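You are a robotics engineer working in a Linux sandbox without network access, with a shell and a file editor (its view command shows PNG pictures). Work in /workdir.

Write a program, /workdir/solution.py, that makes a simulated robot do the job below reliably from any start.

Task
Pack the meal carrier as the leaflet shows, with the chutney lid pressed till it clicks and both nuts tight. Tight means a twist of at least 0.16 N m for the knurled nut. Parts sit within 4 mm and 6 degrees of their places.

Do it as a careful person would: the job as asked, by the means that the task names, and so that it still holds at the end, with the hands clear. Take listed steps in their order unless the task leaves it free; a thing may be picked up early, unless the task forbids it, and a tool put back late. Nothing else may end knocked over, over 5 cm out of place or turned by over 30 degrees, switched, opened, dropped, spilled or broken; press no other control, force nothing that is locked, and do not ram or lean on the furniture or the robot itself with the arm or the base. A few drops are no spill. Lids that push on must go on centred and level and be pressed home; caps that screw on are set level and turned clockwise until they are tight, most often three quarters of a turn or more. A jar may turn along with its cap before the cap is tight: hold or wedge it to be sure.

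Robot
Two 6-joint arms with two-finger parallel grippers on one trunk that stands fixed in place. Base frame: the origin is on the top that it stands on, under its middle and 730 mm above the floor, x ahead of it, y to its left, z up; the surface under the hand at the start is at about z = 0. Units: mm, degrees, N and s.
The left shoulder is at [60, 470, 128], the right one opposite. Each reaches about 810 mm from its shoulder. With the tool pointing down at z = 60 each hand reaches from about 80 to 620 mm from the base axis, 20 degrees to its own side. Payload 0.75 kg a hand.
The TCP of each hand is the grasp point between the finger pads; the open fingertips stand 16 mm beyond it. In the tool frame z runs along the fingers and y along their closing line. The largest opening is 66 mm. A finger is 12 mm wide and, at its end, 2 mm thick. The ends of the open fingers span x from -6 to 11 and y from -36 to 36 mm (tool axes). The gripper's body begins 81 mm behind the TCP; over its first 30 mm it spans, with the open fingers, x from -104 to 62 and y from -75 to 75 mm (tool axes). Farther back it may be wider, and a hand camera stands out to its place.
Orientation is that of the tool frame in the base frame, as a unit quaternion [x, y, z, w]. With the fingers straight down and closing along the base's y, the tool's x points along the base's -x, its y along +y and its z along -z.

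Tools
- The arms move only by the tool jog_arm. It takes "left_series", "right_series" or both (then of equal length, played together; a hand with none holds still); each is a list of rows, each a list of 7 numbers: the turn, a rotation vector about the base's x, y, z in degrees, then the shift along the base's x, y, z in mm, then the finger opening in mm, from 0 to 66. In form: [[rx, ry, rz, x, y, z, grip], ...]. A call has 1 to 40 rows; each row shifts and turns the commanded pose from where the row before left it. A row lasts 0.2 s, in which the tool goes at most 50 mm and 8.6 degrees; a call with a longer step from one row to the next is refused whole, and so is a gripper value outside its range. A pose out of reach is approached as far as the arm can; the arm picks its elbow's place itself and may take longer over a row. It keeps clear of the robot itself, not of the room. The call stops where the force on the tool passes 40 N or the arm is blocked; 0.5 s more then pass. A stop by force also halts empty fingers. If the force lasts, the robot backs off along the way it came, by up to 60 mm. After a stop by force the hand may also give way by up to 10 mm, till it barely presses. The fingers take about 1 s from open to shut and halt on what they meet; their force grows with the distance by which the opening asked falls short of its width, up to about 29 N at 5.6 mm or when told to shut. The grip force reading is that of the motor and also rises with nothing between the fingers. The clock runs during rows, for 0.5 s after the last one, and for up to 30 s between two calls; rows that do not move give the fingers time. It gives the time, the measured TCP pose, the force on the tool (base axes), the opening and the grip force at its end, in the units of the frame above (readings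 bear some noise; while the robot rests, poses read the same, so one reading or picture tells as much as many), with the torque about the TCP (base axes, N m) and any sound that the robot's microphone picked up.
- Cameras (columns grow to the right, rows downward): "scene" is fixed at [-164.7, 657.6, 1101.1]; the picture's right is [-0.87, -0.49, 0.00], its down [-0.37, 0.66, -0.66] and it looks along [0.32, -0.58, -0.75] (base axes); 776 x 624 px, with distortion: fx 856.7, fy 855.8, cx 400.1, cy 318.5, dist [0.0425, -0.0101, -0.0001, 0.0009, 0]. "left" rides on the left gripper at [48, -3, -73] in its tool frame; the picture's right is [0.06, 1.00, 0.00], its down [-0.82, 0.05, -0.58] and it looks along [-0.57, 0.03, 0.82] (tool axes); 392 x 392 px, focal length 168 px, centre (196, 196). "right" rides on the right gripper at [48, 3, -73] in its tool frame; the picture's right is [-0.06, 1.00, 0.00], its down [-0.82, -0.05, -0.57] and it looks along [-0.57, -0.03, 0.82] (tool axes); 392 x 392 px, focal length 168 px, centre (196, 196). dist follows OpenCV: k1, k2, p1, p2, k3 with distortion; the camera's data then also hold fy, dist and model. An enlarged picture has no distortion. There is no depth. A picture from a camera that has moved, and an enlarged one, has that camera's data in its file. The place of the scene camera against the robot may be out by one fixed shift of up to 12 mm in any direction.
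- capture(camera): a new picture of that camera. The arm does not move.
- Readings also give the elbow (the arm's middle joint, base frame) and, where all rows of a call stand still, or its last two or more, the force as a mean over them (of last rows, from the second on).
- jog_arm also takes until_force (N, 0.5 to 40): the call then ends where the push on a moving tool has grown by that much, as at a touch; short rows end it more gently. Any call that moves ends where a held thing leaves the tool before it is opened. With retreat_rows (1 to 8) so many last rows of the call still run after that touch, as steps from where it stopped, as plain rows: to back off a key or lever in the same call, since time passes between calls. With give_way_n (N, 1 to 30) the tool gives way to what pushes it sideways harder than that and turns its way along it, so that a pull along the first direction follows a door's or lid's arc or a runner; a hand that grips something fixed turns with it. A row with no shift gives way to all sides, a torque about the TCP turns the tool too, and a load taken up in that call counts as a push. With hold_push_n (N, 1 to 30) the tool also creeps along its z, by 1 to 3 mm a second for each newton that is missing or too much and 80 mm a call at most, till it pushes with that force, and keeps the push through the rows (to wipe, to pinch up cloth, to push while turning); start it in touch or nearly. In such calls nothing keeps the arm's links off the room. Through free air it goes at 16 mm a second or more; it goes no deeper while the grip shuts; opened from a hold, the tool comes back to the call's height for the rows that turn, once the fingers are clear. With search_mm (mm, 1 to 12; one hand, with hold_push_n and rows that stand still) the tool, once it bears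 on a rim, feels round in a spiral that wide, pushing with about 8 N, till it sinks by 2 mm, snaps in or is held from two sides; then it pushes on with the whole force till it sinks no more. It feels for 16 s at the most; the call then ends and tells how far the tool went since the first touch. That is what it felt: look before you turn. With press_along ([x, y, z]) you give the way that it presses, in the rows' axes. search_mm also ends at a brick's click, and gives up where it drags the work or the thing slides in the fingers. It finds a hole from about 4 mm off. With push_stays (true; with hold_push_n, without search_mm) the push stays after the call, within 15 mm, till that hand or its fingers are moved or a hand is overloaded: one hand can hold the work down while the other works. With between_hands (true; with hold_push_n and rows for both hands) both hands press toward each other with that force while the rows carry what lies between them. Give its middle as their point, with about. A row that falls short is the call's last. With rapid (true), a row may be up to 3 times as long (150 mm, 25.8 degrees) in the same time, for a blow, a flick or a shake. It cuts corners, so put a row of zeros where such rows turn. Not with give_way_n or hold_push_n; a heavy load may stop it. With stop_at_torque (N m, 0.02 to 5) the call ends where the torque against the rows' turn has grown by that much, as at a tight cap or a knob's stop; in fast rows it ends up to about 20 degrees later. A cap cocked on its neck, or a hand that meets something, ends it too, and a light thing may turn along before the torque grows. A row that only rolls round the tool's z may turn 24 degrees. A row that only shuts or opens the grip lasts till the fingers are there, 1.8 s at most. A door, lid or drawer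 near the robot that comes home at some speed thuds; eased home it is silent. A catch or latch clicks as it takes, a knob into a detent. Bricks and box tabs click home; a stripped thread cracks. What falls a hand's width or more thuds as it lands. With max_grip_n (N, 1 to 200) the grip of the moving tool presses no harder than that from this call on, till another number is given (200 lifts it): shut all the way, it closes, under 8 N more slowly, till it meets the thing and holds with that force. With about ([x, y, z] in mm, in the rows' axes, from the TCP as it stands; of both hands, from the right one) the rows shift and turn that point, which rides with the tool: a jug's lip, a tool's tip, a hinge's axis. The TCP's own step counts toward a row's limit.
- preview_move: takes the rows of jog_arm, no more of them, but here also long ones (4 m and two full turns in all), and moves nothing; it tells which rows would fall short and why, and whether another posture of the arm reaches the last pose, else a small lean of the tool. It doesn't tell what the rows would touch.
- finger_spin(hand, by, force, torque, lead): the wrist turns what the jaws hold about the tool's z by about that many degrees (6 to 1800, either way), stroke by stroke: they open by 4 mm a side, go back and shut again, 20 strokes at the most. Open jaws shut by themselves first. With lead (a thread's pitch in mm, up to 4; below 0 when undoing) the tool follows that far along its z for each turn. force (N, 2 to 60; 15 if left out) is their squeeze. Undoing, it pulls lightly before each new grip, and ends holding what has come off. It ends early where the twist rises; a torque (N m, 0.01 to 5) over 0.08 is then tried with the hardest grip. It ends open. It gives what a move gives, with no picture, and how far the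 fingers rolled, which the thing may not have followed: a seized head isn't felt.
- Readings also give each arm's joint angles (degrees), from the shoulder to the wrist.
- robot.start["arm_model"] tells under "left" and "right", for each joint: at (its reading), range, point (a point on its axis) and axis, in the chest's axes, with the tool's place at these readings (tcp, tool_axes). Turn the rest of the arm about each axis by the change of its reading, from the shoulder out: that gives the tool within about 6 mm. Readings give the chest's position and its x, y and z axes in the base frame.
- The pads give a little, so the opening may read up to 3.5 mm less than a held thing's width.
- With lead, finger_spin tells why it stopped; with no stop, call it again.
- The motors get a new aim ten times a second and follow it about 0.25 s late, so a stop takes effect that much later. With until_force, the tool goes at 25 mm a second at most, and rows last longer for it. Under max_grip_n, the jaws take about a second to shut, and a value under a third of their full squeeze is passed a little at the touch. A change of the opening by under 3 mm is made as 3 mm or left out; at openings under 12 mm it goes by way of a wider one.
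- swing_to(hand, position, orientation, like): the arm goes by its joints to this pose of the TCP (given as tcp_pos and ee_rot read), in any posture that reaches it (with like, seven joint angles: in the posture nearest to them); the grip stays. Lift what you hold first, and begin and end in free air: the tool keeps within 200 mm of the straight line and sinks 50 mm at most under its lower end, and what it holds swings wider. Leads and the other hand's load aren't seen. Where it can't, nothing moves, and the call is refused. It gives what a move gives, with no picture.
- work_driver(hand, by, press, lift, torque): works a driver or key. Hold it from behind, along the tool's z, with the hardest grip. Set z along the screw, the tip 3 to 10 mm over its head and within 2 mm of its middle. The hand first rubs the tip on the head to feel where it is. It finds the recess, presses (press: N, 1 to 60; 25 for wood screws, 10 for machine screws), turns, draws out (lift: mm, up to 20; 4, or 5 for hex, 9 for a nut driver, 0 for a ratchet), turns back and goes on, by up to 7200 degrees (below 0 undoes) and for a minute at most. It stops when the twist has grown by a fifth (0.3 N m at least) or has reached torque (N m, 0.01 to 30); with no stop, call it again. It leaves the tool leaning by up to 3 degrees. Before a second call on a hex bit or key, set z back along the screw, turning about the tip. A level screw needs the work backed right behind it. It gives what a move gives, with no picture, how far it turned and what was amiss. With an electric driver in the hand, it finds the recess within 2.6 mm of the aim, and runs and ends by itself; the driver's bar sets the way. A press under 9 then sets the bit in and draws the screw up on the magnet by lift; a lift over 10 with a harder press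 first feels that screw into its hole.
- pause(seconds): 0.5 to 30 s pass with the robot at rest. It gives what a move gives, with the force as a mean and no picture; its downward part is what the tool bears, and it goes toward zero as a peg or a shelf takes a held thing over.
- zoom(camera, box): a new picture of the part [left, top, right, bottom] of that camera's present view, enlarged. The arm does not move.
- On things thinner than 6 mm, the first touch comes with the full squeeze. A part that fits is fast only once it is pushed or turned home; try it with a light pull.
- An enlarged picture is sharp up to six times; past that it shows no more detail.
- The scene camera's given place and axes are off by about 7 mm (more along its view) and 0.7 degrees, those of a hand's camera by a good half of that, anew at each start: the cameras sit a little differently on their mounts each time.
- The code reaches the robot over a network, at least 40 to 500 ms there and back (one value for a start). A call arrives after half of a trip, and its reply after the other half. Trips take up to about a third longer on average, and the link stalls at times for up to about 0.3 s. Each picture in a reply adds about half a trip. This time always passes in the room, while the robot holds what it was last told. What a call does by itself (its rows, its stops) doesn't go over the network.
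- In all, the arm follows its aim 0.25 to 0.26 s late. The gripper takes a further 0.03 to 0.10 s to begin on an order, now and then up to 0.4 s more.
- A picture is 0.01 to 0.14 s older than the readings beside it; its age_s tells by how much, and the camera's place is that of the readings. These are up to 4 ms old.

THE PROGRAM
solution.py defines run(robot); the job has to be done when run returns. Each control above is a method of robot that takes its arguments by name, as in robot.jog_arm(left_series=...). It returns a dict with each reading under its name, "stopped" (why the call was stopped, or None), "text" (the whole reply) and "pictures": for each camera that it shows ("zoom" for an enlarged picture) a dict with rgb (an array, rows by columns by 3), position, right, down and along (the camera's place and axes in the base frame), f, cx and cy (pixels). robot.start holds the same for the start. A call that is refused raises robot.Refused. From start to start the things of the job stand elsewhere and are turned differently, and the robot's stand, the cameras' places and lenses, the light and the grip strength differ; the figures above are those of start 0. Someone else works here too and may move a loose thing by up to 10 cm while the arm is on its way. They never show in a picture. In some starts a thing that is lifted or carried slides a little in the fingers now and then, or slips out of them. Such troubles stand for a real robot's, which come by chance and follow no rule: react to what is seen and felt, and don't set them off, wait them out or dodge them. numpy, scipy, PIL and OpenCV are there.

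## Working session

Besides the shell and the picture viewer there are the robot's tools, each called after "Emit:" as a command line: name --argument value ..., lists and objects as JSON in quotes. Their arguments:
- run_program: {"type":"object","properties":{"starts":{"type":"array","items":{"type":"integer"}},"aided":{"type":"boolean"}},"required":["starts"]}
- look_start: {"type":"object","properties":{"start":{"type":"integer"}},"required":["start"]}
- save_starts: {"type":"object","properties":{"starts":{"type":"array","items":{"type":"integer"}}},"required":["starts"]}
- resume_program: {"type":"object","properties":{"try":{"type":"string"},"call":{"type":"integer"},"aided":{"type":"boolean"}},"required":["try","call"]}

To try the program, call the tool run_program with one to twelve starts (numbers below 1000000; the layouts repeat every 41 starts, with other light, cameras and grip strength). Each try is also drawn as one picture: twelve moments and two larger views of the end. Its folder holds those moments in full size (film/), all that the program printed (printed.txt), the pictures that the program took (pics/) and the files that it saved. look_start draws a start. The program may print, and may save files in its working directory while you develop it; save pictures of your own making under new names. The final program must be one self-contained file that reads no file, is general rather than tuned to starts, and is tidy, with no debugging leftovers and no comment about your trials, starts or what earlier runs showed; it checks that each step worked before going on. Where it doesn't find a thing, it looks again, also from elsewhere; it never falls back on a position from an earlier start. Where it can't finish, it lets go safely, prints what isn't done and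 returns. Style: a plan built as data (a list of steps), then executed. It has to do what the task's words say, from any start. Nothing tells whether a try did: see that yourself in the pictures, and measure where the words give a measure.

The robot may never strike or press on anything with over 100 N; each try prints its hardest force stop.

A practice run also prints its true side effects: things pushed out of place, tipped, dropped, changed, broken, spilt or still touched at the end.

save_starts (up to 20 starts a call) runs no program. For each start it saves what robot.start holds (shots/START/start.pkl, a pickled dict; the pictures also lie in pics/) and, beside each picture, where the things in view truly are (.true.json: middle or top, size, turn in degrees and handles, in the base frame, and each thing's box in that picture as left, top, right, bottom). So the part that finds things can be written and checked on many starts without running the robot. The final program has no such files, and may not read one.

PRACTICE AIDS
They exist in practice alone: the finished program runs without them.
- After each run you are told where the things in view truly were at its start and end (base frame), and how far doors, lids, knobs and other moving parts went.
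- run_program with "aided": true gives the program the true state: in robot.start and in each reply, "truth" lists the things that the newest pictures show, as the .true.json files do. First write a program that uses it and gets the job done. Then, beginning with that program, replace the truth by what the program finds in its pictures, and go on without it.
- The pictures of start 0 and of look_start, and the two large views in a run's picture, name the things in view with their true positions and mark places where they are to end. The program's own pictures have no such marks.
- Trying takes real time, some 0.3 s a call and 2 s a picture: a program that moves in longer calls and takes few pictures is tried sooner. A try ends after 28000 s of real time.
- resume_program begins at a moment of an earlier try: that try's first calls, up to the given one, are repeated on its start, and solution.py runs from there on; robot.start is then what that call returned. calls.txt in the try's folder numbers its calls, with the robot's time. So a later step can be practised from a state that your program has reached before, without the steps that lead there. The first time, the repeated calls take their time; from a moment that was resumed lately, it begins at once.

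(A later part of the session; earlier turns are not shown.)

```bash
cd /workdir; cat src/35_detect.py src/40_arm.py
```

```text
# ---------------------------------------------------------------- finding a part anywhere on the table

COLOURS = {  # the lowest and the highest hue, saturation and value
    "blue": ((195, 0.15, 0.2), (260, 1, 1)),
    "yellow": ((37, 0.5, 0.5), (65, 1, 1)),
    "red": ((-20, 0.3, 0.3), (17, 1, 1)),
    "green": ((55, 0.3, 0.1), (130, 1, 0.7)),
    "orange": ((14, 0.62, 0.5), (36, 1, 1)),
    "white": ((-60, 0, 0.55), (300, 0.32, 1)),
    "grey": ((-60, 0, 0.15), (300, 0.38, 1)),
    "black": ((-60, 0, 0), (300, 0.6, 0.35)),
    "light": ((-60, 0, 0.27), (300, 1, 1)),
    "wood": ((15, 0.28, 0.3), (55, 0.8, 1)),
}
MARKS = {  # circles on and round each part, as radius, height and colour
    "frame": [(35, PLATE, "grey"), (70, 0, "wood")],
    "rice tin": [(50.7, TIN_HEIGHT, "blue")],
    "lentil tin": [(50.7, TIN_HEIGHT, "yellow")],
    "date tin": [(50.7, TIN_HEIGHT, "red")],
    "chutney pot": [(6, 19, "green")],
    "chutney lid": [(10, CAP_TOP, "orange")],
    "carrier lid": [(40, 3, "white")],
    "handle": [(3, 44, "black"), (35, 0, "light")],
    "nut": [(9, 15, "black"), (25, 0, "light")],
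    "spoon": [(14, 0, "grey")],
}
FIRST_TURNS = {"frame": range(0, 360, 12), "handle": range(0, 180, 8), "spoon": range(-180, 0, 45)}
DISCS = ("chutney pot", "chutney lid", "nut")


def with_stand(part):
    return [part, Part("spoon stand", part.pose)] if part.kind == "spoon" else [part]


def colour_share(views, spots, radius, height, colour):
    """For each spot, how much of a circle round it has this colour."""
    t = np.radians(np.arange(0, 360, 30))
    points = spots[:, None] + np.c_[radius * np.cos(t), radius * np.sin(t), height + 0 * t]
    hits, count = 0, 3
    for view in views:
        hsv = cv2.cvtColor(np.float32(view.rgb) / 255, cv2.COLOR_RGB2HSV)
        hsv[..., 0] = (hsv[..., 0] + 60) % 360 - 60
        matches = cv2.dilate(cv2.inRange(hsv, *COLOURS[colour]), np.ones((3, 3), np.uint8))
        pixels, depth = view.project(points)
        shown = view.shows(pixels) & (depth > 15)
        found = cv2.remap(matches, np.float32(pixels - 0.5), None, cv2.INTER_NEAREST)
        hits, count = hits + (shown & (found > 0)).sum(1), count + shown.sum(1)
    return hits / count


def scan(views, part, shifts, mm):
    """How well the part's edges lie on those in the views, to within mm, at each of these shifts."""
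    score, group = np.zeros(len(shifts)), with_stand(part)
    for view in views:
        points, tangents = (np.vstack(each) for each in zip(*[each.edges(view.eye, 1.5 * mm) for each in group]))
        shown = ~np.any([each.hides(points, view.eye) for each in group], axis=0)
        pixels, depth = view.project(points[shown])
        ahead = view.project(points[shown] + 0.01 * tangents[shown])[0] - pixels
        if depth.min() > 15:
            normals = ahead[:, ::-1] * [-1, 1] / np.maximum(norm(ahead, axis=1), 1e-9)[:, None]
            blur = int(np.clip(0.7 * mm * view.focal / np.median(depth) + 0.5, 1, 8))
            score += view.edge_score(view.project(points[shown] + shifts[:, None])[0], normals, blur)
    return score


def best_place(views, part, spots, yaws, mm):
    """The best score among these spots and turns, and the pose that has it."""
    found, middle = [], spots.mean(0)
    for yaw in yaws:
        score = scan(views, part.at(upright(middle, yaw)), spots - middle, mm)
        found.append((score.max(), upright(spots[score.argmax()], yaw)))
    return max(found, key=lambda entry: entry[0])


def search(views, part, spots, yaws, others):
    """Looks for an upright part at these spots and turns; where it finds it, sets its pose."""
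    cells = np.unique(spots // 70, axis=0, return_inverse=True)[1].ravel()
    found = sorted((best_place(views, part, spots[cells == cell], yaws, 3) for cell in set(cells)), key=lambda f: -f[0])
    nearby, best = np.mgrid[-4:5:2, -4:5:2, 0:1].reshape(3, -1).T, 0.0
    for score, place in [entry for entry in found[:3] if entry[0] > 0.6 * found[0][0]]:
        if part.kind not in DISCS:
            turns = yaw_of(place) + np.arange(-12, 13, 3) if part.kind == "frame" else range(-180, 0, 3)
            place = best_place(views, part, place[:3, 3] + nearby, turns, 2)[1]
        group = with_stand(part.at(place))
        quality = Fit(views, group, [sliding(group, 2, 2)], others).solve(1).quality()
        if quality > max(best + 0.05, 0.45):
            best, part.pose = quality, group[0].pose
    return best > 0


def detect(views, part, others, sign):
    """Searches the free room on one side of the table for a part, where the colours allow it."""
    x, y = np.mgrid[90:530:4, -130:500:4].reshape(2, -1)
    spots = np.c_[x, sign * y, np.full(len(x), 0 if part.kind == "frame" else TRAY_FLOOR)]
    for other in others:
        spots = spots[~other.covers(spots, 8)]
    for mark in MARKS[part.kind]:
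        spots = spots[colour_share(views, spots, *mark) > 0.4]
        if not len(spots):
            return False
    return search(views, part, spots, FIRST_TURNS.get(part.kind, [0]), others)


# ---------------------------------------------------------------- the arms

DOWN = pose(np.diag([-1.0, 1.0, -1.0]))
OPEN = 66.0
WRIST = [3, 4, 5]


def hand(place, yaw=0.0, lean=0.0):
    """A tool pose: the camera looks toward yaw, and the fingers point that way by lean from straight down."""
    return upright(place, yaw) @ turn(Y, -lean) @ DOWN


class Trouble(Exception):
    """A step did not work out."""


class Lost(Trouble):
    """A part is not where it was expected."""


class Arm:
    """One arm, moved in true poses: its joints' reading errors are calibrated and their friction is made up for."""

    JOINTS = [0, 1, 3, 4, 5, 6]
    FRICTION = np.radians([0.2, 0.95, 0.45, 0.13, 0.2, 0.2])

    def __init__(self, robot, side):
        self.robot, self.side, self.sign = robot, side, 1 if side == "left" else -1
        model, chest = robot.start["arm_model"][side], np.array(robot.start["chest position"])
        self.zero = np.radians(model["at"])[self.JOINTS]
        self.pivots, self.axes = np.array(model["point"])[self.JOINTS] + chest, np.array(model["axis"])[self.JOINTS]
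        self.axes /= norm(self.axes, axis=1)[:, None]
        self.tool = pose(Rotation.from_matrix(np.transpose(model["tool_axes"])).as_matrix(), model["tcp"] + chest)
        self.offsets, self.slack = np.zeros(6), np.zeros(6)
        self.opening, self.heard, self.command = OPEN, "", Rotation.from_matrix(DOWN[:3, :3])
        self.carrier = None  # where the carrier stands, as this arm last saw it
        self.held = self.hold = self.source = None  # the held part, its pose in the tool's frame, where it was taken
        self.take(robot.start)
        picture = robot.start["pictures"][side]
        self.focal, self.pixels = picture["f"], len(picture["rgb"])
        self.given_mount = inv(self.pose) @ camera_pose(picture)
        self.mount = self.seen_mount = find_mount(picture, self.given_mount, self.width)[0]

    def forward(self, angles):
        """The tool's pose at these joint angles, and how each joint turns and shifts it."""
        T, axes, pivots = np.eye(4), [], []
        for axis, pivot, angle in zip(self.axes, self.pivots, angles - self.zero):
            axes.append(T[:3, :3] @ axis)
            pivots.append(apply(T, pivot))
            T = T @ twist(np.r_[axis * angle, 0, 0, 0], pivot)
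        T = T @ self.tool
        return T, np.r_[np.transpose(axes), np.cross(axes, T[:3, 3] - pivots).T]

    def solve(self, goal, angles):
        """The joint angles near the given ones that bring the tool to goal, or as near as they can."""
        scale = np.r_[300, 300, 300, 1, 1, 1]
        for _ in range(60):
            now, rates = self.forward(angles)
            rates = rates * scale[:, None]
            step = np.linalg.solve(rates.T @ rates + 25 * np.eye(6), rates.T @ (scale * difference(goal, now)))
            angles = angles + step * min(1, 0.3 / max(abs(step).max(), 1e-9))
            if abs(step).max() < 1e-5:
                break
        return angles

    def bearings(self, goal):
        """The direction from the shoulder to goal, and how far the hand is turned from it (degrees)."""
        arm = goal[:2, 3] - self.pivots[0, :2]
        heading = np.degrees(np.arctan2(arm[1], arm[0]))
        return heading, wrap(yaw_of(goal) + 180 - heading)

    def strain(self, goal):
        """Below 1 where the arm reaches goal, elbow up, with room to spare in every joint."""
        heading, roll = self.bearings(goal)
        angles = self.solve(goal, np.radians([-self.sign * heading, 10, 70, 0, 90, self.sign * roll]))
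        miss = norm(difference(goal, self.forward(angles)[0])[3:])
        shoulder, elbow, _, pitch, roll = np.degrees(angles[1:])
        return max(miss, 28 / max(elbow, 1), elbow / 168, shoulder / 64, -shoulder / 95, pitch / 118, abs(roll) / 160)

    def effort(self, goal):
        """A cost by which to choose among goals."""
        strain = self.strain(goal)
        return strain + 10 * max(0, strain - 1) + abs(self.bearings(goal)[1]) / 1000

    def eased(self, goal):
        """The goal, with the tool leaning away from the shoulder as far as it takes to reach it."""
        axis = turn(Z, self.bearings(goal)[0])[:3, 1]
        options = [twist(np.r_[-np.radians(lean) * axis, 0, 0, 0], goal[:3, 3]) @ goal for lean in range(0, 61, 10)]
        return min(options, key=lambda option: max(self.strain(option), 0.95))

    def take(self, reply):
        self.reply, self.width = reply, reply[self.side + "_gripper_width"]
        self.heard += "".join(line for line in reply["text"].splitlines() if line.startswith("heard"))
        read = pose(Rotation.from_quat(reply[self.side + "_ee_rot"]).as_matrix(), reply[self.side + "_tcp_pos"])
        self.angles = self.solve(read, np.radians(reply[self.side + "_joint angles"])[self.JOINTS])
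        return reply

    @property
    def pose(self):
        return self.forward(self.angles + self.offsets)[0]

    def jog(self, rows, **options):
        """Plays the rows and keeps track of the commanded orientation; tells why it stopped early, if it did."""
        series = [[*map(float, row), float(self.opening)] for row in rows]
        self.take(self.robot.jog_arm(**{self.side + "_series": series}, **options))
        for row in series:
            self.command = Rotation.from_rotvec(row[:3], degrees=True) * self.command
        if self.reply["stopped"]:
            self.command = Rotation.from_quat(self.reply[self.side + "_ee_rot"])
        if self.reply["stopped"] or "hold_push_n" in options:
            self.slack = np.zeros(6)
        return self.reply["stopped"]

    def renew_command(self):
        """Commands the present pose afresh, so that the commanded orientation is known exactly."""
        place, turned, angles = (self.reply[f"{self.side}_{key}"] for key in ("tcp_pos", "ee_rot", "joint angles"))
        with suppress(self.robot.Refused):
            self.take(self.robot.swing_to(hand=self.side, position=place, orientation=turned, like=angles))
            self.command, self.slack = Rotation.from_quat(turned), np.zeros(6)

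    def roll(self, degrees, pace=23.0, **options):
        """Lets the fingers reach their opening, then turns the wrist alone, clockwise as seen from behind."""
        count = int(abs(degrees) / pace) + 1
        row = np.r_[self.command.apply(Z) * degrees / count, 0, 0, 0]
        return self.jog([np.zeros(6)] + [row] * count, **options)

    def roll_to(self, yaw, pace=23.0, **options):
        return self.roll(wrap(yaw_of(self.pose) + 180 - yaw), pace, **options)

    def path(self, goals, pace):
        """Poses along straight lines through the goals, gently started and stopped, the wrist within its range."""
        now = self.pose
        for goal in goals:
            swing = sum(self.bearings(goal)) - sum(self.bearings(now))
            unswung = goal @ turn(goal[2, :3], -swing)
            step = difference(unswung, now)
            degrees = np.degrees(norm(step[:3])) + abs(swing)
            count = int(1.5 * max(norm(step[3:]) / pace, degrees / min(7.0, pace / 3))) + 1
            for time in np.arange(1, count + 1) / count:
                share = time * time * (3 - 2 * time)
                point = blend(now, unswung, share)
                yield point @ turn(point[2, :3], share * swing)
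            now = goal

    def follow(self, waypoints, friction=FRICTION):
        """Plays a path of joint angles. Each joint's command leads by its friction while it moves, then lets up."""
        start, angles, lead, commands = self.angles, self.angles, self.slack, [self.angles + self.slack]
        for ahead in waypoints:
            angles, lead = ahead, np.clip(lead + 3.5 * (ahead - angles), -friction, friction)
            commands.append(angles + lead)
        rows, poses = [], [self.forward(command)[0] for command in [*commands, commands[-1], angles]]
        for before, after in zip(poses, poses[1:]):
            step = difference(after, before) * np.r_[[180 / np.pi] * 3, 1, 1, 1]
            pieces = int(max(norm(step[:3]) / 8.5, norm(step[3:]) / 49)) + 1
            rows += [step / pieces] * pieces
        for first in range(0, len(rows), 40):
            if self.jog(rows[first:first + 40]):
                raise Trouble(f"the {self.side} arm was stopped ({self.reply['stopped']})")
        slid = abs(self.angles - start) > 0.3 * self.FRICTION
        self.slack = np.clip(np.where(slid, 0.5, 1) * (angles - self.angles), -self.FRICTION, self.FRICTION)

    def go(self, *goals, pace=35.0):
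        """Takes the tool through the goals, at this many mm a row at the most."""
        waypoints = [self.angles]
        for point in self.path(goals, pace):
            waypoints.append(self.solve(point, waypoints[-1] + self.offsets) - self.offsets)
        self.follow(waypoints[1:])

    def miss(self, goal, spot):
        """How far the tool is turned from goal about the vertical (as mm at the rods), and a spot of it shifted."""
        return np.r_[SPAN * difference(goal, self.pose)[2], apply(goal, spot) - apply(self.pose, spot)]

    def trim(self, goal, spot, joints, friction):
        """A fine move of a few joints alone, which takes away as many terms of the miss; the tool may lean for it."""
        now, rates = self.forward(self.angles + self.offsets)
        rates = np.r_[SPAN * rates[2:3], rates[3:] + np.cross(rates[:3].T, now[:3, :3] @ spot).T][:len(joints), joints]
        miss, step = self.miss(goal, spot)[:len(joints)], np.zeros(6)
        step[joints] = np.linalg.solve(rates.T @ rates + 50 * np.eye(len(joints)), rates.T @ miss)
        self.follow(np.linspace(self.angles, self.angles + step, int(norm(miss) / 2) + 2)[1:], friction)

    def reach(self, goal, pace, within, spot=(0, 0, 0)):
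        """Goes to goal, then trims till a spot of the tool rests that near (mm) to its place."""
        for _ in range(3):
            miss = difference(goal, self.pose)
            if norm(miss[3:]) > 5 or norm(miss[:2]) > np.radians(1.5) or abs(miss[2]) > np.radians(8):
                self.go(goal, pace=pace)
        friction = 0.8 * self.FRICTION
        for attempt in range(7):
            miss = self.miss(goal, spot)
            level = abs(miss[3]) < 2 or attempt > 2
            if level and norm(miss[:3]) < within:
                break
            self.trim(goal, spot, WRIST if level else [1, *WRIST], friction)
            if norm(self.miss(goal, spot) - miss) < 0.3 * norm(miss[:3] if level else miss):
                friction = np.minimum(1.4 * friction, 2.5 * self.FRICTION)

    def sink(self, goal, pace):
        """Goes straight down to the height of goal, keeping what was trimmed."""
        self.go(shift(z=goal[2, 3] - self.pose[2, 3]) @ self.pose, pace=pace)

    def placing(self, seat, height):
        """The tool pose that has the held part at this height over a seat of the carrier."""
        return self.carrier @ shift(z=height - seat[2, 3]) @ seat @ inv(self.hold)

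    def torque(self):
        """The torque on the resting tool about the vertical, as a mean of several readings."""
        readings = [self.reply[self.side + "_ft_torque"][2]]
        for _ in range(2):
            self.jog([np.zeros(6)] * 2)
            readings.append(self.reply[self.side + "_ft_torque"][2])
        return np.mean(readings)

    def grip(self, opening, force=200):
        self.opening = opening
        self.jog([np.zeros(6)] * 2, max_grip_n=force)

    def look(self, points=None, margin=20):
        """A view from the hand's camera; with points, enlarged to the part of the picture that holds them."""
        box = None
        if points is not None:
            local, size = apply(inv(self.pose @ self.mount), points), self.pixels
            pixels = np.clip(local[:, :2] / np.maximum(local[:, 2:], 1) * self.focal + size / 2, 0, size)
            margins = 2 * margin * self.focal / np.median(norm(local, axis=1))
            side = int(np.clip(np.ptp(pixels, axis=0).max() + margins, size / 4, size))
            corner = np.clip((pixels.min(0) + pixels.max(0) - side) / 2, 0, size - side).astype(int).tolist()
            box = [*corner, corner[0] + side, corner[1] + side] if side < 0.85 * size else None
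        reply = self.robot.zoom(camera=self.side, box=box) if box else self.robot.capture(camera=self.side)
        picture = reply["pictures"]["zoom" if box else self.side]
        self.angles = self.solve(camera_pose(picture) @ inv(self.given_mount), self.angles)
        view = View(picture, self.pose @ self.mount, self.angles)
        Fingers(self.width, self.pose).mask(view)
        return view

    def calibrate(self, views, parts):
        """Finds the joints' offsets and the camera's mount from views that were fitted to the parts."""
        spread = np.r_[np.radians([0.5, 0.6, 0.6, 1.5, 1.5, 4, 0.2, 0.2, 0.2]), 0.7, 0.5, 0.7, np.radians(10), 40, 40]
        noise = np.r_[np.radians([0.2] * 3), 1, 1, 1]
        middle = np.mean([part.pose[:3, 3] for part in parts], axis=0)

        def unpack(state):
            x = state * spread
            mount = twist(x[6:12], self.seen_mount[:3, 3]) @ self.seen_mount
            return x[:6], mount, twist(np.r_[0, 0, x[12:], 0], middle)

        def misses(state):
            offsets, mount, motion = unpack(state)
            each = np.ravel([difference(motion @ view.pose, self.forward(view.angles + offsets)[0] @ mount) / noise
                             for view in views])
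            return np.r_[2 * np.arcsinh(each / 2), state]

        self.offsets, self.mount, motion = unpack(least_squares(misses, np.zeros(len(spread)), x_scale=1.0).x)
        for body in [*views, *parts]:
            body.pose = motion @ body.pose
```

```bash
cd /workdir; cat src/50_plan.py; sed -n 1,330p src/60_job.py
```

```text
# ---------------------------------------------------------------- the plan

class Handling(NamedTuple):
    """How a kind of part is held."""
    grips: list  # tool poses in the part's frame
    turns: tuple  # turns about its z that leave it looking the same
    gap: float  # the opening on the way in
    width: float  # the opening that holds it
    force: float


class Step(NamedTuple):
    action: str
    side: str
    part: str = ""
    seat: tuple = (0, 0, 0)  # the part's place in the carrier's frame
    turns: tuple = (0, 180)  # the ways round it may go in
    entry: float = 0.0  # its height when it meets the rods, ring, pot or tube
    play: float = 1.0  # how well it has to be lined up by then
    aim: float = -3.0  # how far over its seat the hand aims when it sets the part down
    carry: float = ROD_TOP + 14  # its height on the way


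def pinch(point, yaw=0.0, lean=0.0):
    """The tool pose that has the ends of the finger pads at point."""
    return hand(point, yaw, lean) @ shift(x=-3, z=-12)


HALF, ROUND = (0, 180), tuple(range(0, 360, 30))
BY_THE_WALL = Handling([pinch((0, 50.7, 34), yaw) for yaw in HALF], HALF, 22, 3, 200)
HANDLING = {
    "frame": Handling([pinch((*TUBE, 26), yaw) for yaw in HALF], (0,), 45, 18, 200),
    "rice tin": BY_THE_WALL,
    "lentil tin": BY_THE_WALL,
    "date tin": BY_THE_WALL,
    "chutney pot": Handling([pinch((0, 0, 19.5), 0, 20)], ROUND, 56, 35.8, 15),
    "chutney lid": Handling([pinch((0, 0, 11.5), 0, 20)], ROUND, 56, 35, 15),
    "carrier lid": Handling([pinch((0, 0, 9.5), 90)], HALF, 64, 42.5, 200),
    "handle": Handling([pinch((0, 0, 35))], HALF, 40, 12, 200),
    "nut": Handling([hand((0, 0, 20))], ROUND, 50, 27.2, 20),
    "spoon": Handling([pinch((0, 0, 113), yaw) for yaw in HALF], (0,), 30, 5.3, 200),
}

PLAN = [
    Step("survey", "left"),
    Step("survey", "right"),
    Step("set out", "right", "frame", carry=25),
    Step("put on", "left", "rice tin", (0, 0, PLATE), entry=ROD_TOP - EAR),
    Step("put on", "right", "lentil tin", (0, 0, PLATE + TIN_HEIGHT), entry=ROD_TOP - EAR),
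    Step("put on", "left", "date tin", (0, 0, PLATE + 2 * TIN_HEIGHT), entry=ROD_TOP - EAR),
    Step("put on", "left", "chutney pot", (0, 0, 93), (90,), entry=103.5),
    Step("put on", "left", "chutney lid", (0, 0, 115), (90,), entry=119, aim=-5),
    Step("press", "right", "chutney lid", (0, 0, 115)),
    Step("put on", "right", "carrier lid", (0, 0, 131), entry=ROD_TOP),
    Step("put on", "right", "handle", (0, 0, 147), entry=ROD_TOP),
    Step("put on", "right", "first nut", (*RODS[0], 159), entry=ROD_TOP, play=0.7),
    Step("screw down", "right", "first nut", (*RODS[0], 152)),
    Step("put on", "right", "second nut", (*RODS[1], 159), entry=ROD_TOP, play=0.7),
    Step("screw down", "right", "second nut", (*RODS[1], 152)),
    Step("put on", "left", "spoon", (*TUBE, PLATE), (0,), entry=TUBE_TOP, play=1.8, aim=6, carry=60),
]

ON_TRAYS = {
    "left": ["rice tin", "date tin", "chutney pot", "chutney lid", "spoon"],
    "right": ["lentil tin", "carrier lid", "handle", "first nut", "second nut", "frame"],
}
SURVEY = {
    "left": [hand((300, 235, 270)), hand((210, 265, 200), -20, 25), hand((330, 175, 220), 80),
             hand((340, 275, 220), -95, 15)],
    "right": [hand((300, -305, 270)), hand((210, -335, 200), 20, 25), hand((330, -245, 220), -80),
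              hand((340, -345, 220), 95, 15)],
}
THREADED = ("rice tin", "lentil tin", "date tin", "carrier lid", "handle")
LANDMARKS = ("rice tin", "lentil tin", "date tin", "carrier lid", *DISCS)  # kinds that one picture shows surely
ATTEMPTS = 6
IN_SIGHT = 115.0  # from this height on, the stack does not hide a part from the other hand's camera
TIGHT = 0.25  # N m as read: the 0.16 that are asked for, the wrist's friction and a margin
CLEAR = 230.0  # from this height on, the fingers clear everything on the table


# ---------------------------------------------------------------- the job

def outline(parts):
    return np.vstack([part.outline() for part in parts])


def raised(T, height):
    """The pose lifted to at least this height."""
    return shift(z=max(0, height - T[2, 3])) @ T


def gripper_points(gap):
    """Points on the lower faces of the gripper, in the tool's frame."""
    fingers = [(x, side * (gap / 2 + y), z) for side in (1, -1)
               for z, front, back, thick in ((16, -2, 9, 2), (0, -7, 12, 8), (-15, -13, 15, 14), (-30, -18, 18, 20))
               for x in (front, back) for y in (0, thick)]
    rail = [(x, y, -62) for x in (-20, 20) for y in range(-75, 76, 15)]
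    camera = [(x, y, -59) for x in (34, 62) for y in (-15, 15)]
    return np.array(fingers + rail + camera + [(x, y, -81) for x in range(-104, 63, 15) for y in (-35, 0, 35)])


def levelled(carrier):
    """The carrier's pose without its apparent tilt, true at the height of its lid."""
    return upright(apply(carrier, 130 * Z) - 130 * Z, yaw_of(carrier))


def guides(part):
    """The points of a part that have to meet their places: its two holes, or else its foot."""
    return np.array([(*rod, EAR * ("tin" in part.kind)) for rod in RODS] if part.kind in THREADED else [(0, 0, 0)])


def offset(part, seat):
    """How far the part's guides lie to the side of their places."""
    return norm((apply(part.pose, guides(part)) - apply(seat, guides(part)))[:, :2], axis=1).max()


def seated(part, step):
    """Whether the part, in the carrier's frame, sits in its place."""
    return norm(part.pose[:3, 3] - step.seat) < 3.8 and tilt_of(part.pose) < 5.5


class Packer:
    def __init__(self, robot):
        self.robot = robot
        self.arms = {side: Arm(robot, side) for side in ("left", "right")}
        self.loose = {"left": {}, "right": {}}  # parts by name, in the base frame as each arm sees it
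        self.packed = {}  # parts by name, in the carrier's frame

    def other(self, arm):
        return self.arms["left" if arm.side == "right" else "right"]

    # -- seeing

    def neighbours(self, arm, part):
        """The other parts, in the base frame as this arm sees it."""
        return [each for each in self.loose[arm.side].values() if each is not part] + \
               [each.at(arm.carrier @ each.pose) for name, each in self.packed.items() if name != part.name]

    def locate(self, arm, part):
        """Corrects a loose part's pose from a close look; tells whether it is there."""
        before, group = part.pose, with_stand(part)
        view = arm.look(part.outline())
        freedoms = [Freedom(group, part.pose[:3, 3], (0.3, 0.3, 4), (4, 4, 1.5))]
        if part.kind == "spoon":
            freedoms.append(Freedom([part], apply(part.pose, 15 * Z), (1, 1, 0)))
        if fitted([view], group, freedoms, self.neighbours(arm, part)).quality() < 0.42:
            part.pose = before
            return False
        if tilt_of(part.pose) < 1 and part.kind != "spoon":
            part.pose = upright(part.pose[:3, 3], yaw_of(part.pose))
        return True

    def seek(self, arm, part):
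        """Looks for a part that is not where it was, from there and from elsewhere."""
        arm.opening, views, others = OPEN, [], self.neighbours(arm, part)
        for post in [arm.eased(raised(arm.pose, CLEAR)), *SURVEY[arm.side]]:
            self.travel(arm, post)
            views.append(arm.look())
            if detect(views, part, others, arm.sign) and detect([arm.look(part.outline(), 30)], part, others, arm.sign):
                return
        raise Trouble(f"the {part.name} was not found")

    def seek_carrier(self, arm):
        """Looks for the carrier round its last place, with an arm that is at its post."""
        stack, old = merged(self.packed.values()), levelled(arm.carrier)
        spots = old[:3, 3] + np.mgrid[-120:121:4, -120:121:4, 0:1].reshape(3, -1).T
        if search([arm.look()], stack, spots, yaw_of(old) + np.arange(-36, 37, 12), []):
            for each in self.arms.values():
                each.carrier = stack.pose @ inv(old) @ each.carrier
            self.travel(arm, self.post(arm))

    def watch(self, arm, part):
        """Measures with both hands' cameras where the carrier stands; gives the part as it lies in its frame."""
        stack, both = [each for name, each in self.packed.items() if name != part.name], (self.other(arm), arm)
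        seen = part.at(inv(arm.carrier) @ (arm.pose @ arm.hold if arm.held else part.pose))
        views = [each.look(apply(each.carrier, outline([*stack, seen])), 12) for each in both]
        for each, view in zip(both, views):
            view.pose = inv(levelled(each.carrier)) @ view.pose
        tool, pads = views[1].pose @ inv(arm.mount), None
        Fingers(arm.width, tool).mask(views[0])
        if arm.held:
            seen.pose, pads = tool @ arm.hold, apply(tool, 12 * Z)
        hidden = arm.held and part.kind == "spoon" and seen.pose[2, 3] < IN_SIGHT - 25
        fit = measure(*views, stack, seen, pads, 0.6 if hidden else 2)
        if fit.quality(view=views[0]) < 0.4:
            self.seek_carrier(both[0])
            raise Trouble("the carrier is not where it was")
        for each, view in zip(both, views):
            each.carrier = each.pose @ each.mount @ inv(view.pose)
        if fit.quality(seen) < 0.4:
            raise Lost(f"the {part.name} is not where it was expected")
        part.pose = arm.carrier @ seen.pose
        if arm.held:
            arm.hold = inv(arm.pose) @ part.pose
        return seen

    # -- moving about

    def post(self, arm):
        """Where an idle hand watches the carrier from."""
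        x, y = (225, -40) if arm.carrier is None else arm.carrier[:2, 3]
        return arm.eased(hand((x, y + 160 * arm.sign, 270), -90 * arm.sign, 40))

    def travel(self, arm, goal):
        """Takes the empty hand to goal, over the top of everything."""
        if norm(difference(goal, arm.pose)[3:5]) < 25:
            return arm.go(goal)
        arm.go(*[arm.eased(raised(end, CLEAR)) for end in (arm.pose, goal) if end[2, 3] < CLEAR - 10], goal)

    def withdraw(self, arm, rise=25):
        """Draws the hand straight up off the carrier and takes it to its post."""
        if arm.pose[2, 3] < CLEAR:
            arm.go(shift(z=rise) @ arm.pose, pace=10)
        arm.opening = OPEN
        self.travel(arm, self.post(arm))

    def choose_grip(self, arm, part, seats):
        """The grip with the most room, for the joints and round the gripper, both here and at one of the seats."""
        way = HANDLING[part.kind]
        obstacles = outline(self.neighbours(arm, part))

        def crowding(goal):
            gaps = apply(goal, gripper_points(way.gap))[:, None] - obstacles
            gaps[..., 2] = np.maximum(gaps[..., 2], 0)
            return max(0, 1 - norm(gaps, axis=2).min(initial=15) / 15)

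        def cost(grip, degrees):
            goal = part.pose @ turn(Z, degrees) @ grip
            return max(arm.effort(goal), arm.effort(shift(z=60) @ goal)) + crowding(goal) + at_seat[id(grip)]

        at_seat = {id(grip): min(arm.effort(seat @ grip) for seat in seats) for grip in way.grips}
        grip, degrees = min(((grip, degrees) for grip in way.grips for degrees in way.turns), key=lambda c: cost(*c))
        part.pose = part.pose @ turn(Z, degrees)
        return grip

    # -- handling

    def holds(self, arm, part):
        return abs(arm.width - HANDLING[part.kind].width) < (1.6 if "tin" in part.kind else 2.5)

    def approach(self, arm, part, seats):
        """Brings the open fingers round the part, looking on the way; tells whether it stayed in its place."""
        grip = self.choose_grip(arm, part, seats)
        arm.opening = OPEN
        self.travel(arm, arm.eased(raised(shift(z=60) @ part.pose @ grip, 200 if part.kind == "frame" else 150)))
        if not self.locate(arm, part):
            return False
        arm.opening = HANDLING[part.kind].gap
        for rise, leeway in ((35, 8), (0, 4)):
            goal = shift(z=rise) @ part.pose @ grip
            arm.reach(goal, 20 if rise else 10, 2 if rise else 1.2)
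            if not self.locate(arm, part) or norm(difference(shift(z=rise) @ part.pose @ grip, goal)[3:]) > leeway:
                arm.go(shift(z=45 - rise) @ arm.pose, pace=10)
                return False
        arm.reach(part.pose @ grip, 10, 1.2)
        return True

    def fetch(self, arm, part, seats):
        """Picks the part up, holding it so that it can go to one of the seats (base frame)."""
        way = HANDLING[part.kind]
        for _ in range(4):
            if self.approach(arm, part, seats):
                arm.source, arm.hold = arm.pose, inv(arm.pose) @ part.pose
                arm.grip(0, way.force)
                if self.holds(arm, part):
                    arm.held = part
                    return
                arm.grip(way.gap)
                arm.go(shift(z=45) @ arm.pose, pace=10)
            self.seek(arm, part)
        raise Trouble(f"the {part.name} could not be picked up")

    def release(self, arm):
        """Opens the fingers just clear of the held part."""
        part, arm.held = arm.held, None
        arm.grip(HANDLING[part.kind].width + 9)

    def centre(self, arm, seat, height, within):
        """Brings the held part to this height, with its holes, or its foot, over their places."""
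        arm.reach(arm.placing(seat, height), 8, within, apply(arm.hold, guides(arm.held).mean(0)))

    def line_up(self, arm, step, part):
        """Fetches the part and brings it just over its entry; gives the seat that it is to go to."""
        seats, over = [upright(step.seat, degrees) for degrees in step.turns], max(step.carry, IN_SIGHT)
        if not arm.held:
            self.fetch(arm, part, [arm.carrier @ raised(seat, over) for seat in seats])
        seat = min(seats, key=lambda seat: arm.effort(arm.placing(seat, over)))
        height = arm.placing(seat, step.carry)[2, 3]
        arm.go(raised(arm.pose, min(arm.pose[2, 3] + 35, height)), pace=10)
        arm.go(raised(arm.pose, height), arm.placing(seat, over), pace=25)
        self.watch(arm, part)
        arm.go(arm.placing(seat, step.entry + 14), pace=15)
        for attempt in range(6):
            self.centre(arm, seat, step.entry + 5.5, 0.6 * step.play)
            if offset(self.watch(arm, part), seat) < step.play * (1 + attempt / 8):
                return seat
        raise Trouble(f"the {part.name} could not be lined up")

    def lower(self, arm, seat, height, pace):
        """Slides the held part down to this height; where it catches, eases it back, centres it and tries again."""
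        for _ in range(4):
            arm.sink(arm.placing(seat, height), pace)
            seen = self.watch(arm, arm.held).pose
            if seen[2, 3] < height + 5 and tilt_of(seen) < 4.5:
                return self.centre(arm, seat, seen[2, 3], 1.2)
            self.centre(arm, seat, seen[2, 3] + 6 + SPAN * np.radians(tilt_of(seen)), 0.6)
        raise Trouble(f"the {arm.held.name} caught on something")

    def accept(self, arm, step, part):
        """Takes the open hand away and looks whether the part sits in its place; if so, counts it as packed."""
        self.withdraw(arm)
        seen = self.watch(arm, part)
        if seated(seen, step):
            self.packed[step.part] = seen
            self.loose[arm.side].pop(step.part, None)
        return seated(seen, step)

    def wind(self, arm, yaw, strokes, pace, torque):
        """Turns a nut in strokes of 120 degrees from this yaw, with a light grip; tells whether it came up snug."""
        for _ in range(strokes):
            arm.opening = 0
            snug = arm.roll_to(yaw - 120, pace, max_grip_n=12, stop_at_torque=torque)
            arm.opening = 36
            arm.roll_to(yaw, max_grip_n=200)
            if snug:
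                return True
        return False

    def tighten(self, arm):
        """Turns a snug nut on in small steps with the hardest grip; gives the highest twist that was reached."""
        arm.grip(0)
        width, highest = arm.width, 0.0
        for _ in range(14):
            arm.roll(3)
            torque = arm.torque()
            highest = max(highest, torque)
            if torque > TIGHT or torque < highest - 0.06 or arm.width < width - 0.8:
                break
        arm.grip(36)
        return highest

    # -- the actions of the plan

    def survey(self, arm, step):
        """Finds the parts on the arm's side, and calibrates the arm on them."""
        def calibrate():
            found = [*parts.values()]
            freedoms = [Freedom([view], view.eye, 3, 6) for view in views] + [sliding([part], 5, 3) for part in found]
            Fit(views, found, freedoms).refine()
            arm.calibrate(views, found)

        views, parts = [], self.loose[arm.side]
        for post in SURVEY[arm.side]:
            arm.go(post)
            views.append(arm.look())
            if parts:
                fitted(views[-1:], [*parts.values()], [Freedom(views[-1:], arm.pose[:3, 3], 2.5, 5)])
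            for part in [Part(name) for name in ON_TRAYS[arm.side] if name not in parts]:
                if part.kind in LANDMARKS and detect(views[-1:], part, [*parts.values()], arm.sign):
                    parts[part.name] = part
            if parts:
                calibrate()
        for name in ON_TRAYS[arm.side]:
            part = parts.get(name, Part(name))
            if not detect(views, part, self.neighbours(arm, part), arm.sign):
                self.seek(arm, part)
            parts[name] = part
        calibrate()

    def set_out(self, arm, step):
        """Stands the frame between the trays, where both hands reach all of it."""
        frame = self.loose[arm.side][step.part]
        self.travel(self.other(arm), self.post(self.other(arm)))
        low = 105 + max(part.pose[1, 3] for part in self.loose["right"].values() if part is not frame)
        high = min(part.pose[1, 3] for part in self.loose["left"].values()) - 138
        place = upright((225, np.clip(-40, low, high) if low < high else (low + high) / 2, 0), 180)
        if not arm.held:
            self.fetch(arm, frame, [place])
        ends = [upright((*end[:2, 3], step.carry), yaw_of(end)) for end in (arm.pose @ arm.hold, place)]
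        arm.go(*[blend(*ends, share) @ inv(arm.hold) for share in (0, 0.5, 1)], pace=20)
        arm.reach(shift(z=8) @ place @ inv(arm.hold), 10, 3)
        arm.go(shift(z=-3) @ place @ inv(arm.hold), pace=5)
        frame.pose = upright((*(arm.pose @ arm.hold)[:2, 3], 0), yaw_of(arm.pose @ arm.hold))
        self.release(arm)
        self.withdraw(arm, 70)
        for each in self.arms.values():
            seen = frame.at(frame.pose)
            freedom = Freedom([seen], frame.pose[:3, 3], (0, 0, 2), (7, 7, 2))
            if fitted([each.look(seen.outline(), 30)], [seen], [freedom]).quality() < 0.45:
                raise Trouble("the frame does not stand where it was put")
            each.carrier = seen.pose
        self.packed[step.part] = frame.at(np.eye(4))
        del self.loose[arm.side][step.part]

    def put_on(self, arm, step):
        """Threads a part onto the rods, or sets it into its ring, pot or tube."""
        part = self.loose[arm.side][step.part]
        seat = self.line_up(arm, step, part)
        floor = step.seat[2] + max(step.aim, 0)
        inside = max(step.entry - 12, floor + 4)
        self.lower(arm, seat, inside, 5)
        for height in np.linspace(inside, floor + 4, int((inside - floor + 32) / 40) + 1)[1:]:
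            self.lower(arm, seat, height, 8)
        arm.sink(arm.placing(seat, step.seat[2] + step.aim), 4)
        seen = self.watch(arm, part)
        if seen.pose[2, 3] > floor + 4:
            raise Trouble(f"the {part.name} did not go down to its place")
        self.release(arm)
        part.pose = shift(z=step.seat[2] - seen.pose[2, 3]) @ part.pose
        if not self.accept(arm, step, part):
```

```bash
cd /workdir; sed -n 330,445p src/60_job.py; cat dev/hooks.py; cat dev/lg.sh; cat dev/show.py
```

```text
        if not self.accept(arm, step, part):
            raise Trouble(f"the {part.name} does not sit in its place")

    def press(self, arm, step):
        """Presses the lid home with the shut fingertips, harder each time till it has clicked."""
        lid = Part(step.part, arm.carrier @ self.packed[step.part].pose)

        def goal(rise):
            return hand(lid.pose[:3, 3] + (CAP_TOP + 16 + rise) * Z, yaw_of(arm.carrier)) @ shift(x=-3.5)

        arm.opening = 0
        self.travel(arm, goal(20))
        self.watch(arm, lid)
        arm.reach(goal(3), 8, 1, (0, 0, 16))
        for force in (15, 22, 30):
            arm.jog([np.zeros(6)] * 10, hold_push_n=force)
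            clicked = any("snap" in each.heard for each in self.arms.values())
            if clicked:
                break
        if not (self.accept(arm, step, lid) and (clicked or self.packed[step.part].pose[2, 3] < step.seat[2] + 0.8)):
            raise Trouble(f"the {step.part} did not click home")

    def screw_down(self, arm, step):
        """Runs a nut down its thread, slowly at the end, and tightens it against the measured twist."""
        nut = Part(step.part, arm.carrier @ self.packed[step.part].pose)

        def goal(yaw, rise=0):
            return hand(nut.pose[:3, 3] + (19.5 + rise) * Z, yaw)

        yaw = min((yaw_of(arm.carrier) + 60 + half for half in HALF),
                  key=lambda start: max(arm.effort(goal(start)), arm.effort(goal(start - 120))))
        arm.renew_command()
        arm.opening = 40
        self.travel(arm, goal(yaw, 25))
        self.watch(arm, nut)
        arm.reach(goal(yaw, 14), 8, 1.5)
        snug, needed = False, TIGHT
        for _ in range(16):
            gap = self.watch(arm, nut).pose[2, 3] - step.seat[2]
            snug = snug and gap < 1.8
            arm.reach(goal(yaw) @ shift(x=-2.5 * snug), 5, 0.8, (0, 0, 10))
            if snug:
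                torque, needed = self.tighten(arm), max(needed - 0.015, 0.2)
                if torque > needed and self.accept(arm, step, nut):
                    return
                snug = torque > 0.12
            elif gap > 1.6:
                snug = self.wind(arm, yaw, int(min((gap - 1.2) / 0.39, 6)), 23, 0.15)
            else:
                snug = self.wind(arm, yaw, 4, 6, 0.08)
        raise Trouble(f"the {step.part} did not get tight")

    # -- carrying out the plan

    def clear_hand(self, arm):
        """Opens fingers that hold nothing loose and lifts them off whatever they are at."""
        if arm.held:
            arm.held.pose = arm.pose @ arm.hold
            self.release(arm)
        elif arm.opening == 0:
            arm.grip(min(arm.width + 9, OPEN))
        if arm.pose[2, 3] < CLEAR:
            arm.go(shift(z=40) @ arm.pose, pace=10)

    def recover(self, arm, step):
        """After a mishap, clears the hand and finds a part that it has lost; tells whether the step is done even so."""
        if arm.held and self.holds(arm, arm.held):
            return False
        self.clear_hand(arm)
        part = self.loose[arm.side].get(step.part)
        if part is None:
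            return False
        last = inv(arm.carrier) @ part.pose if self.packed else None
        if self.packed and norm(last[:2, 3] - step.seat[:2]) < 25:
            for guess in (upright(step.seat, yaw_of(last)), last):
                part.pose = arm.carrier @ guess
                with suppress(Lost):
                    return self.accept(arm, step, part)
        self.seek(arm, part)
        return False

    def perform(self, step):
        """Does one step of the plan, trying again after a mishap; tells whether it is done."""
        arm, action = self.arms[step.side], getattr(self, step.action.replace(" ", "_"))
        for attempt in range(ATTEMPTS):
            try:
                if not (attempt and self.recover(arm, step)):
                    action(arm, step)
                return True
            except (Trouble, self.robot.Refused) as error:
                print(f"{step.action} {step.part}: {error}")
        return False

    def let_go(self, step):
        """Puts back what the hand still holds, and takes the hand clear."""
        arm = self.arms[step.side]
        with suppress(Trouble, self.robot.Refused):
            if arm.held and self.holds(arm, arm.held):
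                height = arm.source[2, 3] + step.carry
                arm.go(raised(arm.pose, height), raised(arm.source, height), arm.source, pace=15)
        with suppress(Trouble, self.robot.Refused):
            self.clear_hand(arm)


def run(robot):
    packer = Packer(robot)
    for index, step in enumerate(PLAN):
        if not packer.perform(step):
            packer.let_go(step)
            print("Not done:", "; ".join(f"{each.action} {each.part}" for each in PLAN[index:]))
            return
    print("The meal carrier is packed.")

# ======== development hooks (not part of the final program)
import pickle, time, traceback, base64
import ctypes,resource
cv2.setNumThreads(1);_T0=time.time()
    for _n in ('scipy_openblas_set_num_threads','scipy_openblas_set_num_threads64_'):
        try: getattr(ctypes.CDLL(_l),_n)(1)
        except Exception: pass
np.set_printoptions(precision=1,suppress=True,linewidth=220)
_LOG=open('log.txt','w');_REC=[];_SPY=[None]
KIND={'meal carrier frame':'frame','rice meal tin':'rice tin','lentil meal tin':'lentil tin','date meal tin':'date tin','meal carrier lid':'carrier lid','carrying handle':'handle','chutney pot':'chutney pot','chutney lid':'chutney lid','knurled nut':'nut','carrier spoon':'spoon'}
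def log(*a): print(*a,file=_LOG,flush=True)
def d6(d): return 'rot %s mm %s'%(np.degrees(d[:3]).round(1),d[3:].round(1))
def p6(T): return '%s tilt %s yaw %.1f'%(T[:3,3].round(1),np.degrees(T[:2,2]).round(1),yaw_of(T))
class Spy:
    def __init__(s,r,n=0): s._r=r;s.start=r.start;s.Refused=r.Refused;s.n=n;s.pics=0;s.truth=r.start.get('truth')
    def __getattr__(s,name):
        f=getattr(s._r,name)
        def call(**k):
            try: r=f(**k)
            except s.Refused as e: log(' REFUSED',name,e);raise
            s.n+=1
            if r.get('truth') is not None and r.get('pictures'): s.truth=r['truth']
            extra=[l for l in r['text'].split('\n') if l and not l.startswith(('left_','right_','chest','clock','left joints allow','right joints allow'))]
            if name in('zoom','capture'):
                s.pics+=1;log(' #%d %s'%(s.n,name),*k.values(),[l for l in extra if 'heard' in l] or '')
            else:
                h='left' if 'left_series' in k or k.get('hand')=='left' else 'right'
                o={a:b for a,b in k.items() if 'series' not in a}
                if h+'_tcp_pos' in r: log(' #%d t=%.0f %s %s'%(s.n,r['clock'],name[:3],h[0]),len(k.get(h+'_series',[])),o or '',r[h+'_tcp_pos'],'F',r[h+'_force'],'w',r[h+'_gripper_width'],r[h+'_grasp_force'],'STOP '+r['stopped'] if r['stopped'] else '',extra or '',r[h+'_ft_torque'] if o else '')
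            return r
        return call
def _wrap(cls,name):
    def deco(fn):
        old=getattr(cls,name);setattr(cls,name,lambda self,*a,**k: fn(old,self,*a,**k))
    return deco
@_wrap(Arm,'look')
def _(old,self,*a,**k):
    v=old(self,*a,**k);v.n=self.robot.n;v.side=self.side;v.truth=self.robot.truth;v.tool=self.pose;v.width=self.width;v.first=v.pose
    v.rec=dict(n=v.n,side=v.side,png=cv2.imencode('.png',v.rgb)[1],f=v.focal,cx=v.centre[0],cy=v.centre[1],pose=v.pose,first=v.pose,angles=v.angles,truth=v.truth,tool=v.tool,width=v.width,clear=np.packbits(v.clear),fit=[])
    _REC.append(v.rec)
    if len(_REC)>5: pickle.dump(_REC.pop(0),_VF);_VF.flush()
    return v
_VF=open('views.pkl','wb')
_FITS=[]
@_wrap(Fit,'refine')
def _(old,self,*a,**k):
    old(self,*a,**k);return self
@_wrap(Fit,'place')
def _(old,self,*a,**k):
    old(self,*a,**k)
    for v in self.views:
        if hasattr(v,'rec'): v.rec.update(fit=[(p.name,p.kind,p.pose,0,0) for p in self.screens if isinstance(p,Part)],pose=v.pose)
_fitted=fitted
def fitted(*a,**k):
    f=_fitted(*a,**k);_FITS[:]=[_q(f)];return f
def _q(f): return ' '.join('%s:%s=%.2f/%d'%(k[0].side[0],k[1].name.replace(' ','')[:9],q,f.count[k]) for k,q in f.support.items())
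@_wrap(Packer,'locate')
def _(old,self,arm,part,*a):
    b=part.pose;r=old(self,arm,part,*a);log('locate',part.name,r,_FITS[-1],d6(difference(part.pose,b)),'at',p6(part.pose));return r
_measure=measure
def measure(a,b,stack,part,*r):
    f=_measure(a,b,stack,part,*r);log('watch',part.name,p6(part.pose),'|',_q(f))
    T={t.kind:t for t in true_parts(b.truth)}
    if 'frame' in T:
        for t in true_parts(b.truth):
            if t.kind==part.kind and norm((inv(T['frame'].pose)@t.pose)[:2,3]-part.pose[:2,3])<60: log('      truth',(inv(T['frame'].pose)@t.pose)[:3,3].round(1),'tilt',t.tilt,'yaw',wrap(yaw_of(t.pose)-yaw_of(T['frame'].pose)))
    return f
@_wrap(Packer,'watch')
def _(old,self,arm,part,*a,**k):
    c={s:x.carrier for s,x in self.arms.items()};h=arm.hold;f=old(self,arm,part,*a,**k)
    log('     ',*['%s %s'%(s[0],d6(difference(x.carrier@shift(z=100),c[s]@shift(z=100)))) for s,x in self.arms.items()],'slip '+d6(difference(arm.pose@arm.hold,arm.pose@h)) if arm.held else '')
    return f
@_wrap(Packer,'recover')
def _(old,self,*a,**k):
    log('RECOVER')
    try: return old(self,*a,**k)
    except Exception as e: log('TROUBLE in recover',repr(e));raise
_detect=detect
def detect(views,part,others,sign):
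    t=time.process_time();r=_detect(views,part,others,sign)
    c=[x for v in views for x in true_parts(v.truth) if x.kind==part.kind]
    b=min(c,key=lambda x:norm(x.pose[:3,3]-part.pose[:3,3])) if r and c else None
    log('detect',part.name,len(views),r,'%.1fs'%(time.process_time()-t),p6(part.pose) if r else '','err %s %.0f'%((part.pose-b.pose)[:2,3].round(),wrap(yaw_of(part.pose)-yaw_of(b.pose),180)) if b else '');return r
@_wrap(Arm,'torque')
def _(old,self):
    t=old(self);log('torque %.3f'%t,'yaw %.1f'%yaw_of(self.pose),'w',self.width);return t
@_wrap(Arm,'reach')
def _(old,self,goal,pace,within,spot=(0,0,0)):
    n=self.robot.n;old(self,goal,pace,within,spot);log('reach',self.robot.n-n,'calls within',round(within,2),'miss',self.miss(goal,spot).round(1),'lean %.1f'%np.degrees(norm(difference(goal,self.pose)[:2])))
def dump():
    for e in _REC: pickle.dump(e,_VF)
    _VF.close()
def true_parts(truth):
    out=[]
    for t in truth or []:
        if t['name'] not in KIND: continue
        T=upright([*t['centre'][:2],t['foot_top_z'][0]],t['yaw'])
        if 'frame' in t['name']: T=T@shift(y=13.6)
        out.append(Part(KIND[t['name']],T));out[-1].tilt=t.get('tilt')
    return out
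_STATES={}
def _save(pk,i):
    P=lambda d:{n:dict(p.__dict__,shapes=None) for n,p in d.items()}
    st=dict(i=i,n=pk.robot.n,arms={s:{k:v for k,v in a.__dict__.items() if k not in('robot','reply','held')} for s,a in pk.arms.items()},loose={s:P(d) for s,d in pk.loose.items()},packed=P(pk.packed),held={s:a.held and a.held.name for s,a in pk.arms.items()},
        rest={k:v for k,v in pk.__dict__.items() if k not in('robot','arms','loose','packed','held')})
    _STATES[i]=st;pickle.dump(_STATES,open('states.pkl','wb'))
def _restore(st,robot):
    def P(d):
        out={}
        for n,e in d.items(): out[n]=Part(n);out[n].__dict__.update({k:v for k,v in e.items() if k!='shapes'})
        return out
    pk=Packer.__new__(Packer);pk.robot=robot;pk.arms={};pk.__dict__.update(st['rest'])
    for s,d in st['arms'].items(): a=pk.arms[s]=Arm.__new__(Arm);a.command=Rotation.from_matrix(DOWN[:3,:3]);a.__dict__.update(d);a.robot=robot
    pk.loose={s:P(d) for s,d in st['loose'].items()};pk.packed=P(st['packed'])
    for s,a in pk.arms.items(): a.held=pk.loose[s].get(st['held'][s]);a.reply=robot.start
    return pk
_PLAN=list(PLAN)
for _name in {s.action.replace(' ','_') for s in PLAN}:
    @_wrap(Packer,_name)
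    def _(old,self,arm,step,*a,**k):
        i=_PLAN.index(step)
        if i not in _STATES: _save(self,i)
        log('=== STEP',i,step.action,step.part,'from call',self.robot.n,'cpu %.0f wall %.0f rss %d'%(time.process_time(),time.time()-_T0,resource.getrusage(0).ru_maxrss/1024))
        try: return old(self,arm,step,*a,**k)
        except Exception as e: log('TROUBLE',repr(e));raise
_run=run
def run(robot):
    global Packer
    st=pickle.loads(base64.b64decode(RESUME)) if 'RESUME' in globals() else None
    spy=_SPY[0]=Spy(robot,st['n'] if st else 0);t=time.process_time()
    if st:
        pk=_restore(st,spy);Packer.__new__=lambda cls,*a:pk;Packer.__init__=lambda *a:None;PLAN[:]=_PLAN[st['i']:]
    if 'UNTIL' in globals(): PLAN[:]=[s for s in PLAN if _PLAN.index(s)<=UNTIL]
    try: _run(spy)
    except Exception: log(traceback.format_exc());print(traceback.format_exc()[-500:])
    finally: dump();print('calls',spy.n,'pics',spy.pics,'cpu %.0f'%(time.process_time()-t))
#!/bin/bash
# lg.sh RUN FROMSTEP TOSTEP [width] : compact log
awk -v a="$2" -v b="$3" '/^=== STEP/{s=$3} s>=a && s<=b' runs/$1*/log.txt | grep -v "zoom\|capture\|^      l rot" | sed -E 's/ +/ /g; s/\[ /[/g; s/ \]/]/g; s/(frame|ricetin|lentiltin|datetin|chutneypo|chutneyli|carrierli)=/\1=/g; s/ricetin/ri/g; s/lentiltin/le/g; s/datetin/da/g; s/carrierli/lid/g; s/chutneypo/pot/g; s/chutneyli/cap/g; s/frame=/fr=/g; s/handle=/ha=/g; s/=0\././g; s/ jog//; s/\.0([],])/\1/g' | cut -c1-${4:-230}
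import sys;sys.path.insert(0,'/workdir/dev')
from lib import *
def records(d):
    f=open(d+'/views.pkl','rb')
    while True:
        try: e=pickle.load(f)
        except Exception: return
        yield from (e if isinstance(e,list) else [e])
def load(run,only=None):
    d=glob.glob(f'/workdir/runs/{run}*')[0] if not os.path.exists(run) else run
    out={}
    for e in records(d):
        if only is not None and e['n'] not in only: continue
        v=View(dict(rgb=cv2.imdecode(e['png'],-1),f=e['f'],cx=e['cx'],cy=e['cy']),e['pose'],e['angles'])
        v.clear=np.unpackbits(e['clear'])[:v.clear.size].reshape(v.clear.shape)
        v.e=e;v.parts=[Part(n if n in SHAPES or n.endswith(' nut') else k,T) for n,k,T,_,_ in e['fit']];out[e['n']]=v
    return out
if __name__=='__main__':
    V=load(sys.argv[1],[int(a.rstrip('r')) for a in sys.argv[4:]]);cols=int(sys.argv[2]);scale=float(sys.argv[3]);ims=[]
    for a in sys.argv[4:]:
        raw=a.endswith('r');v=V[int(a.rstrip('r'))]
        im=overlay(v,[] if raw else v.parts,scale);cv2.putText(im,a+v.e['side'][0],(4,16),0,.55,(255,0,255),2);ims.append(im)
    montage(ims,'/tmp/m.png',cols)
```

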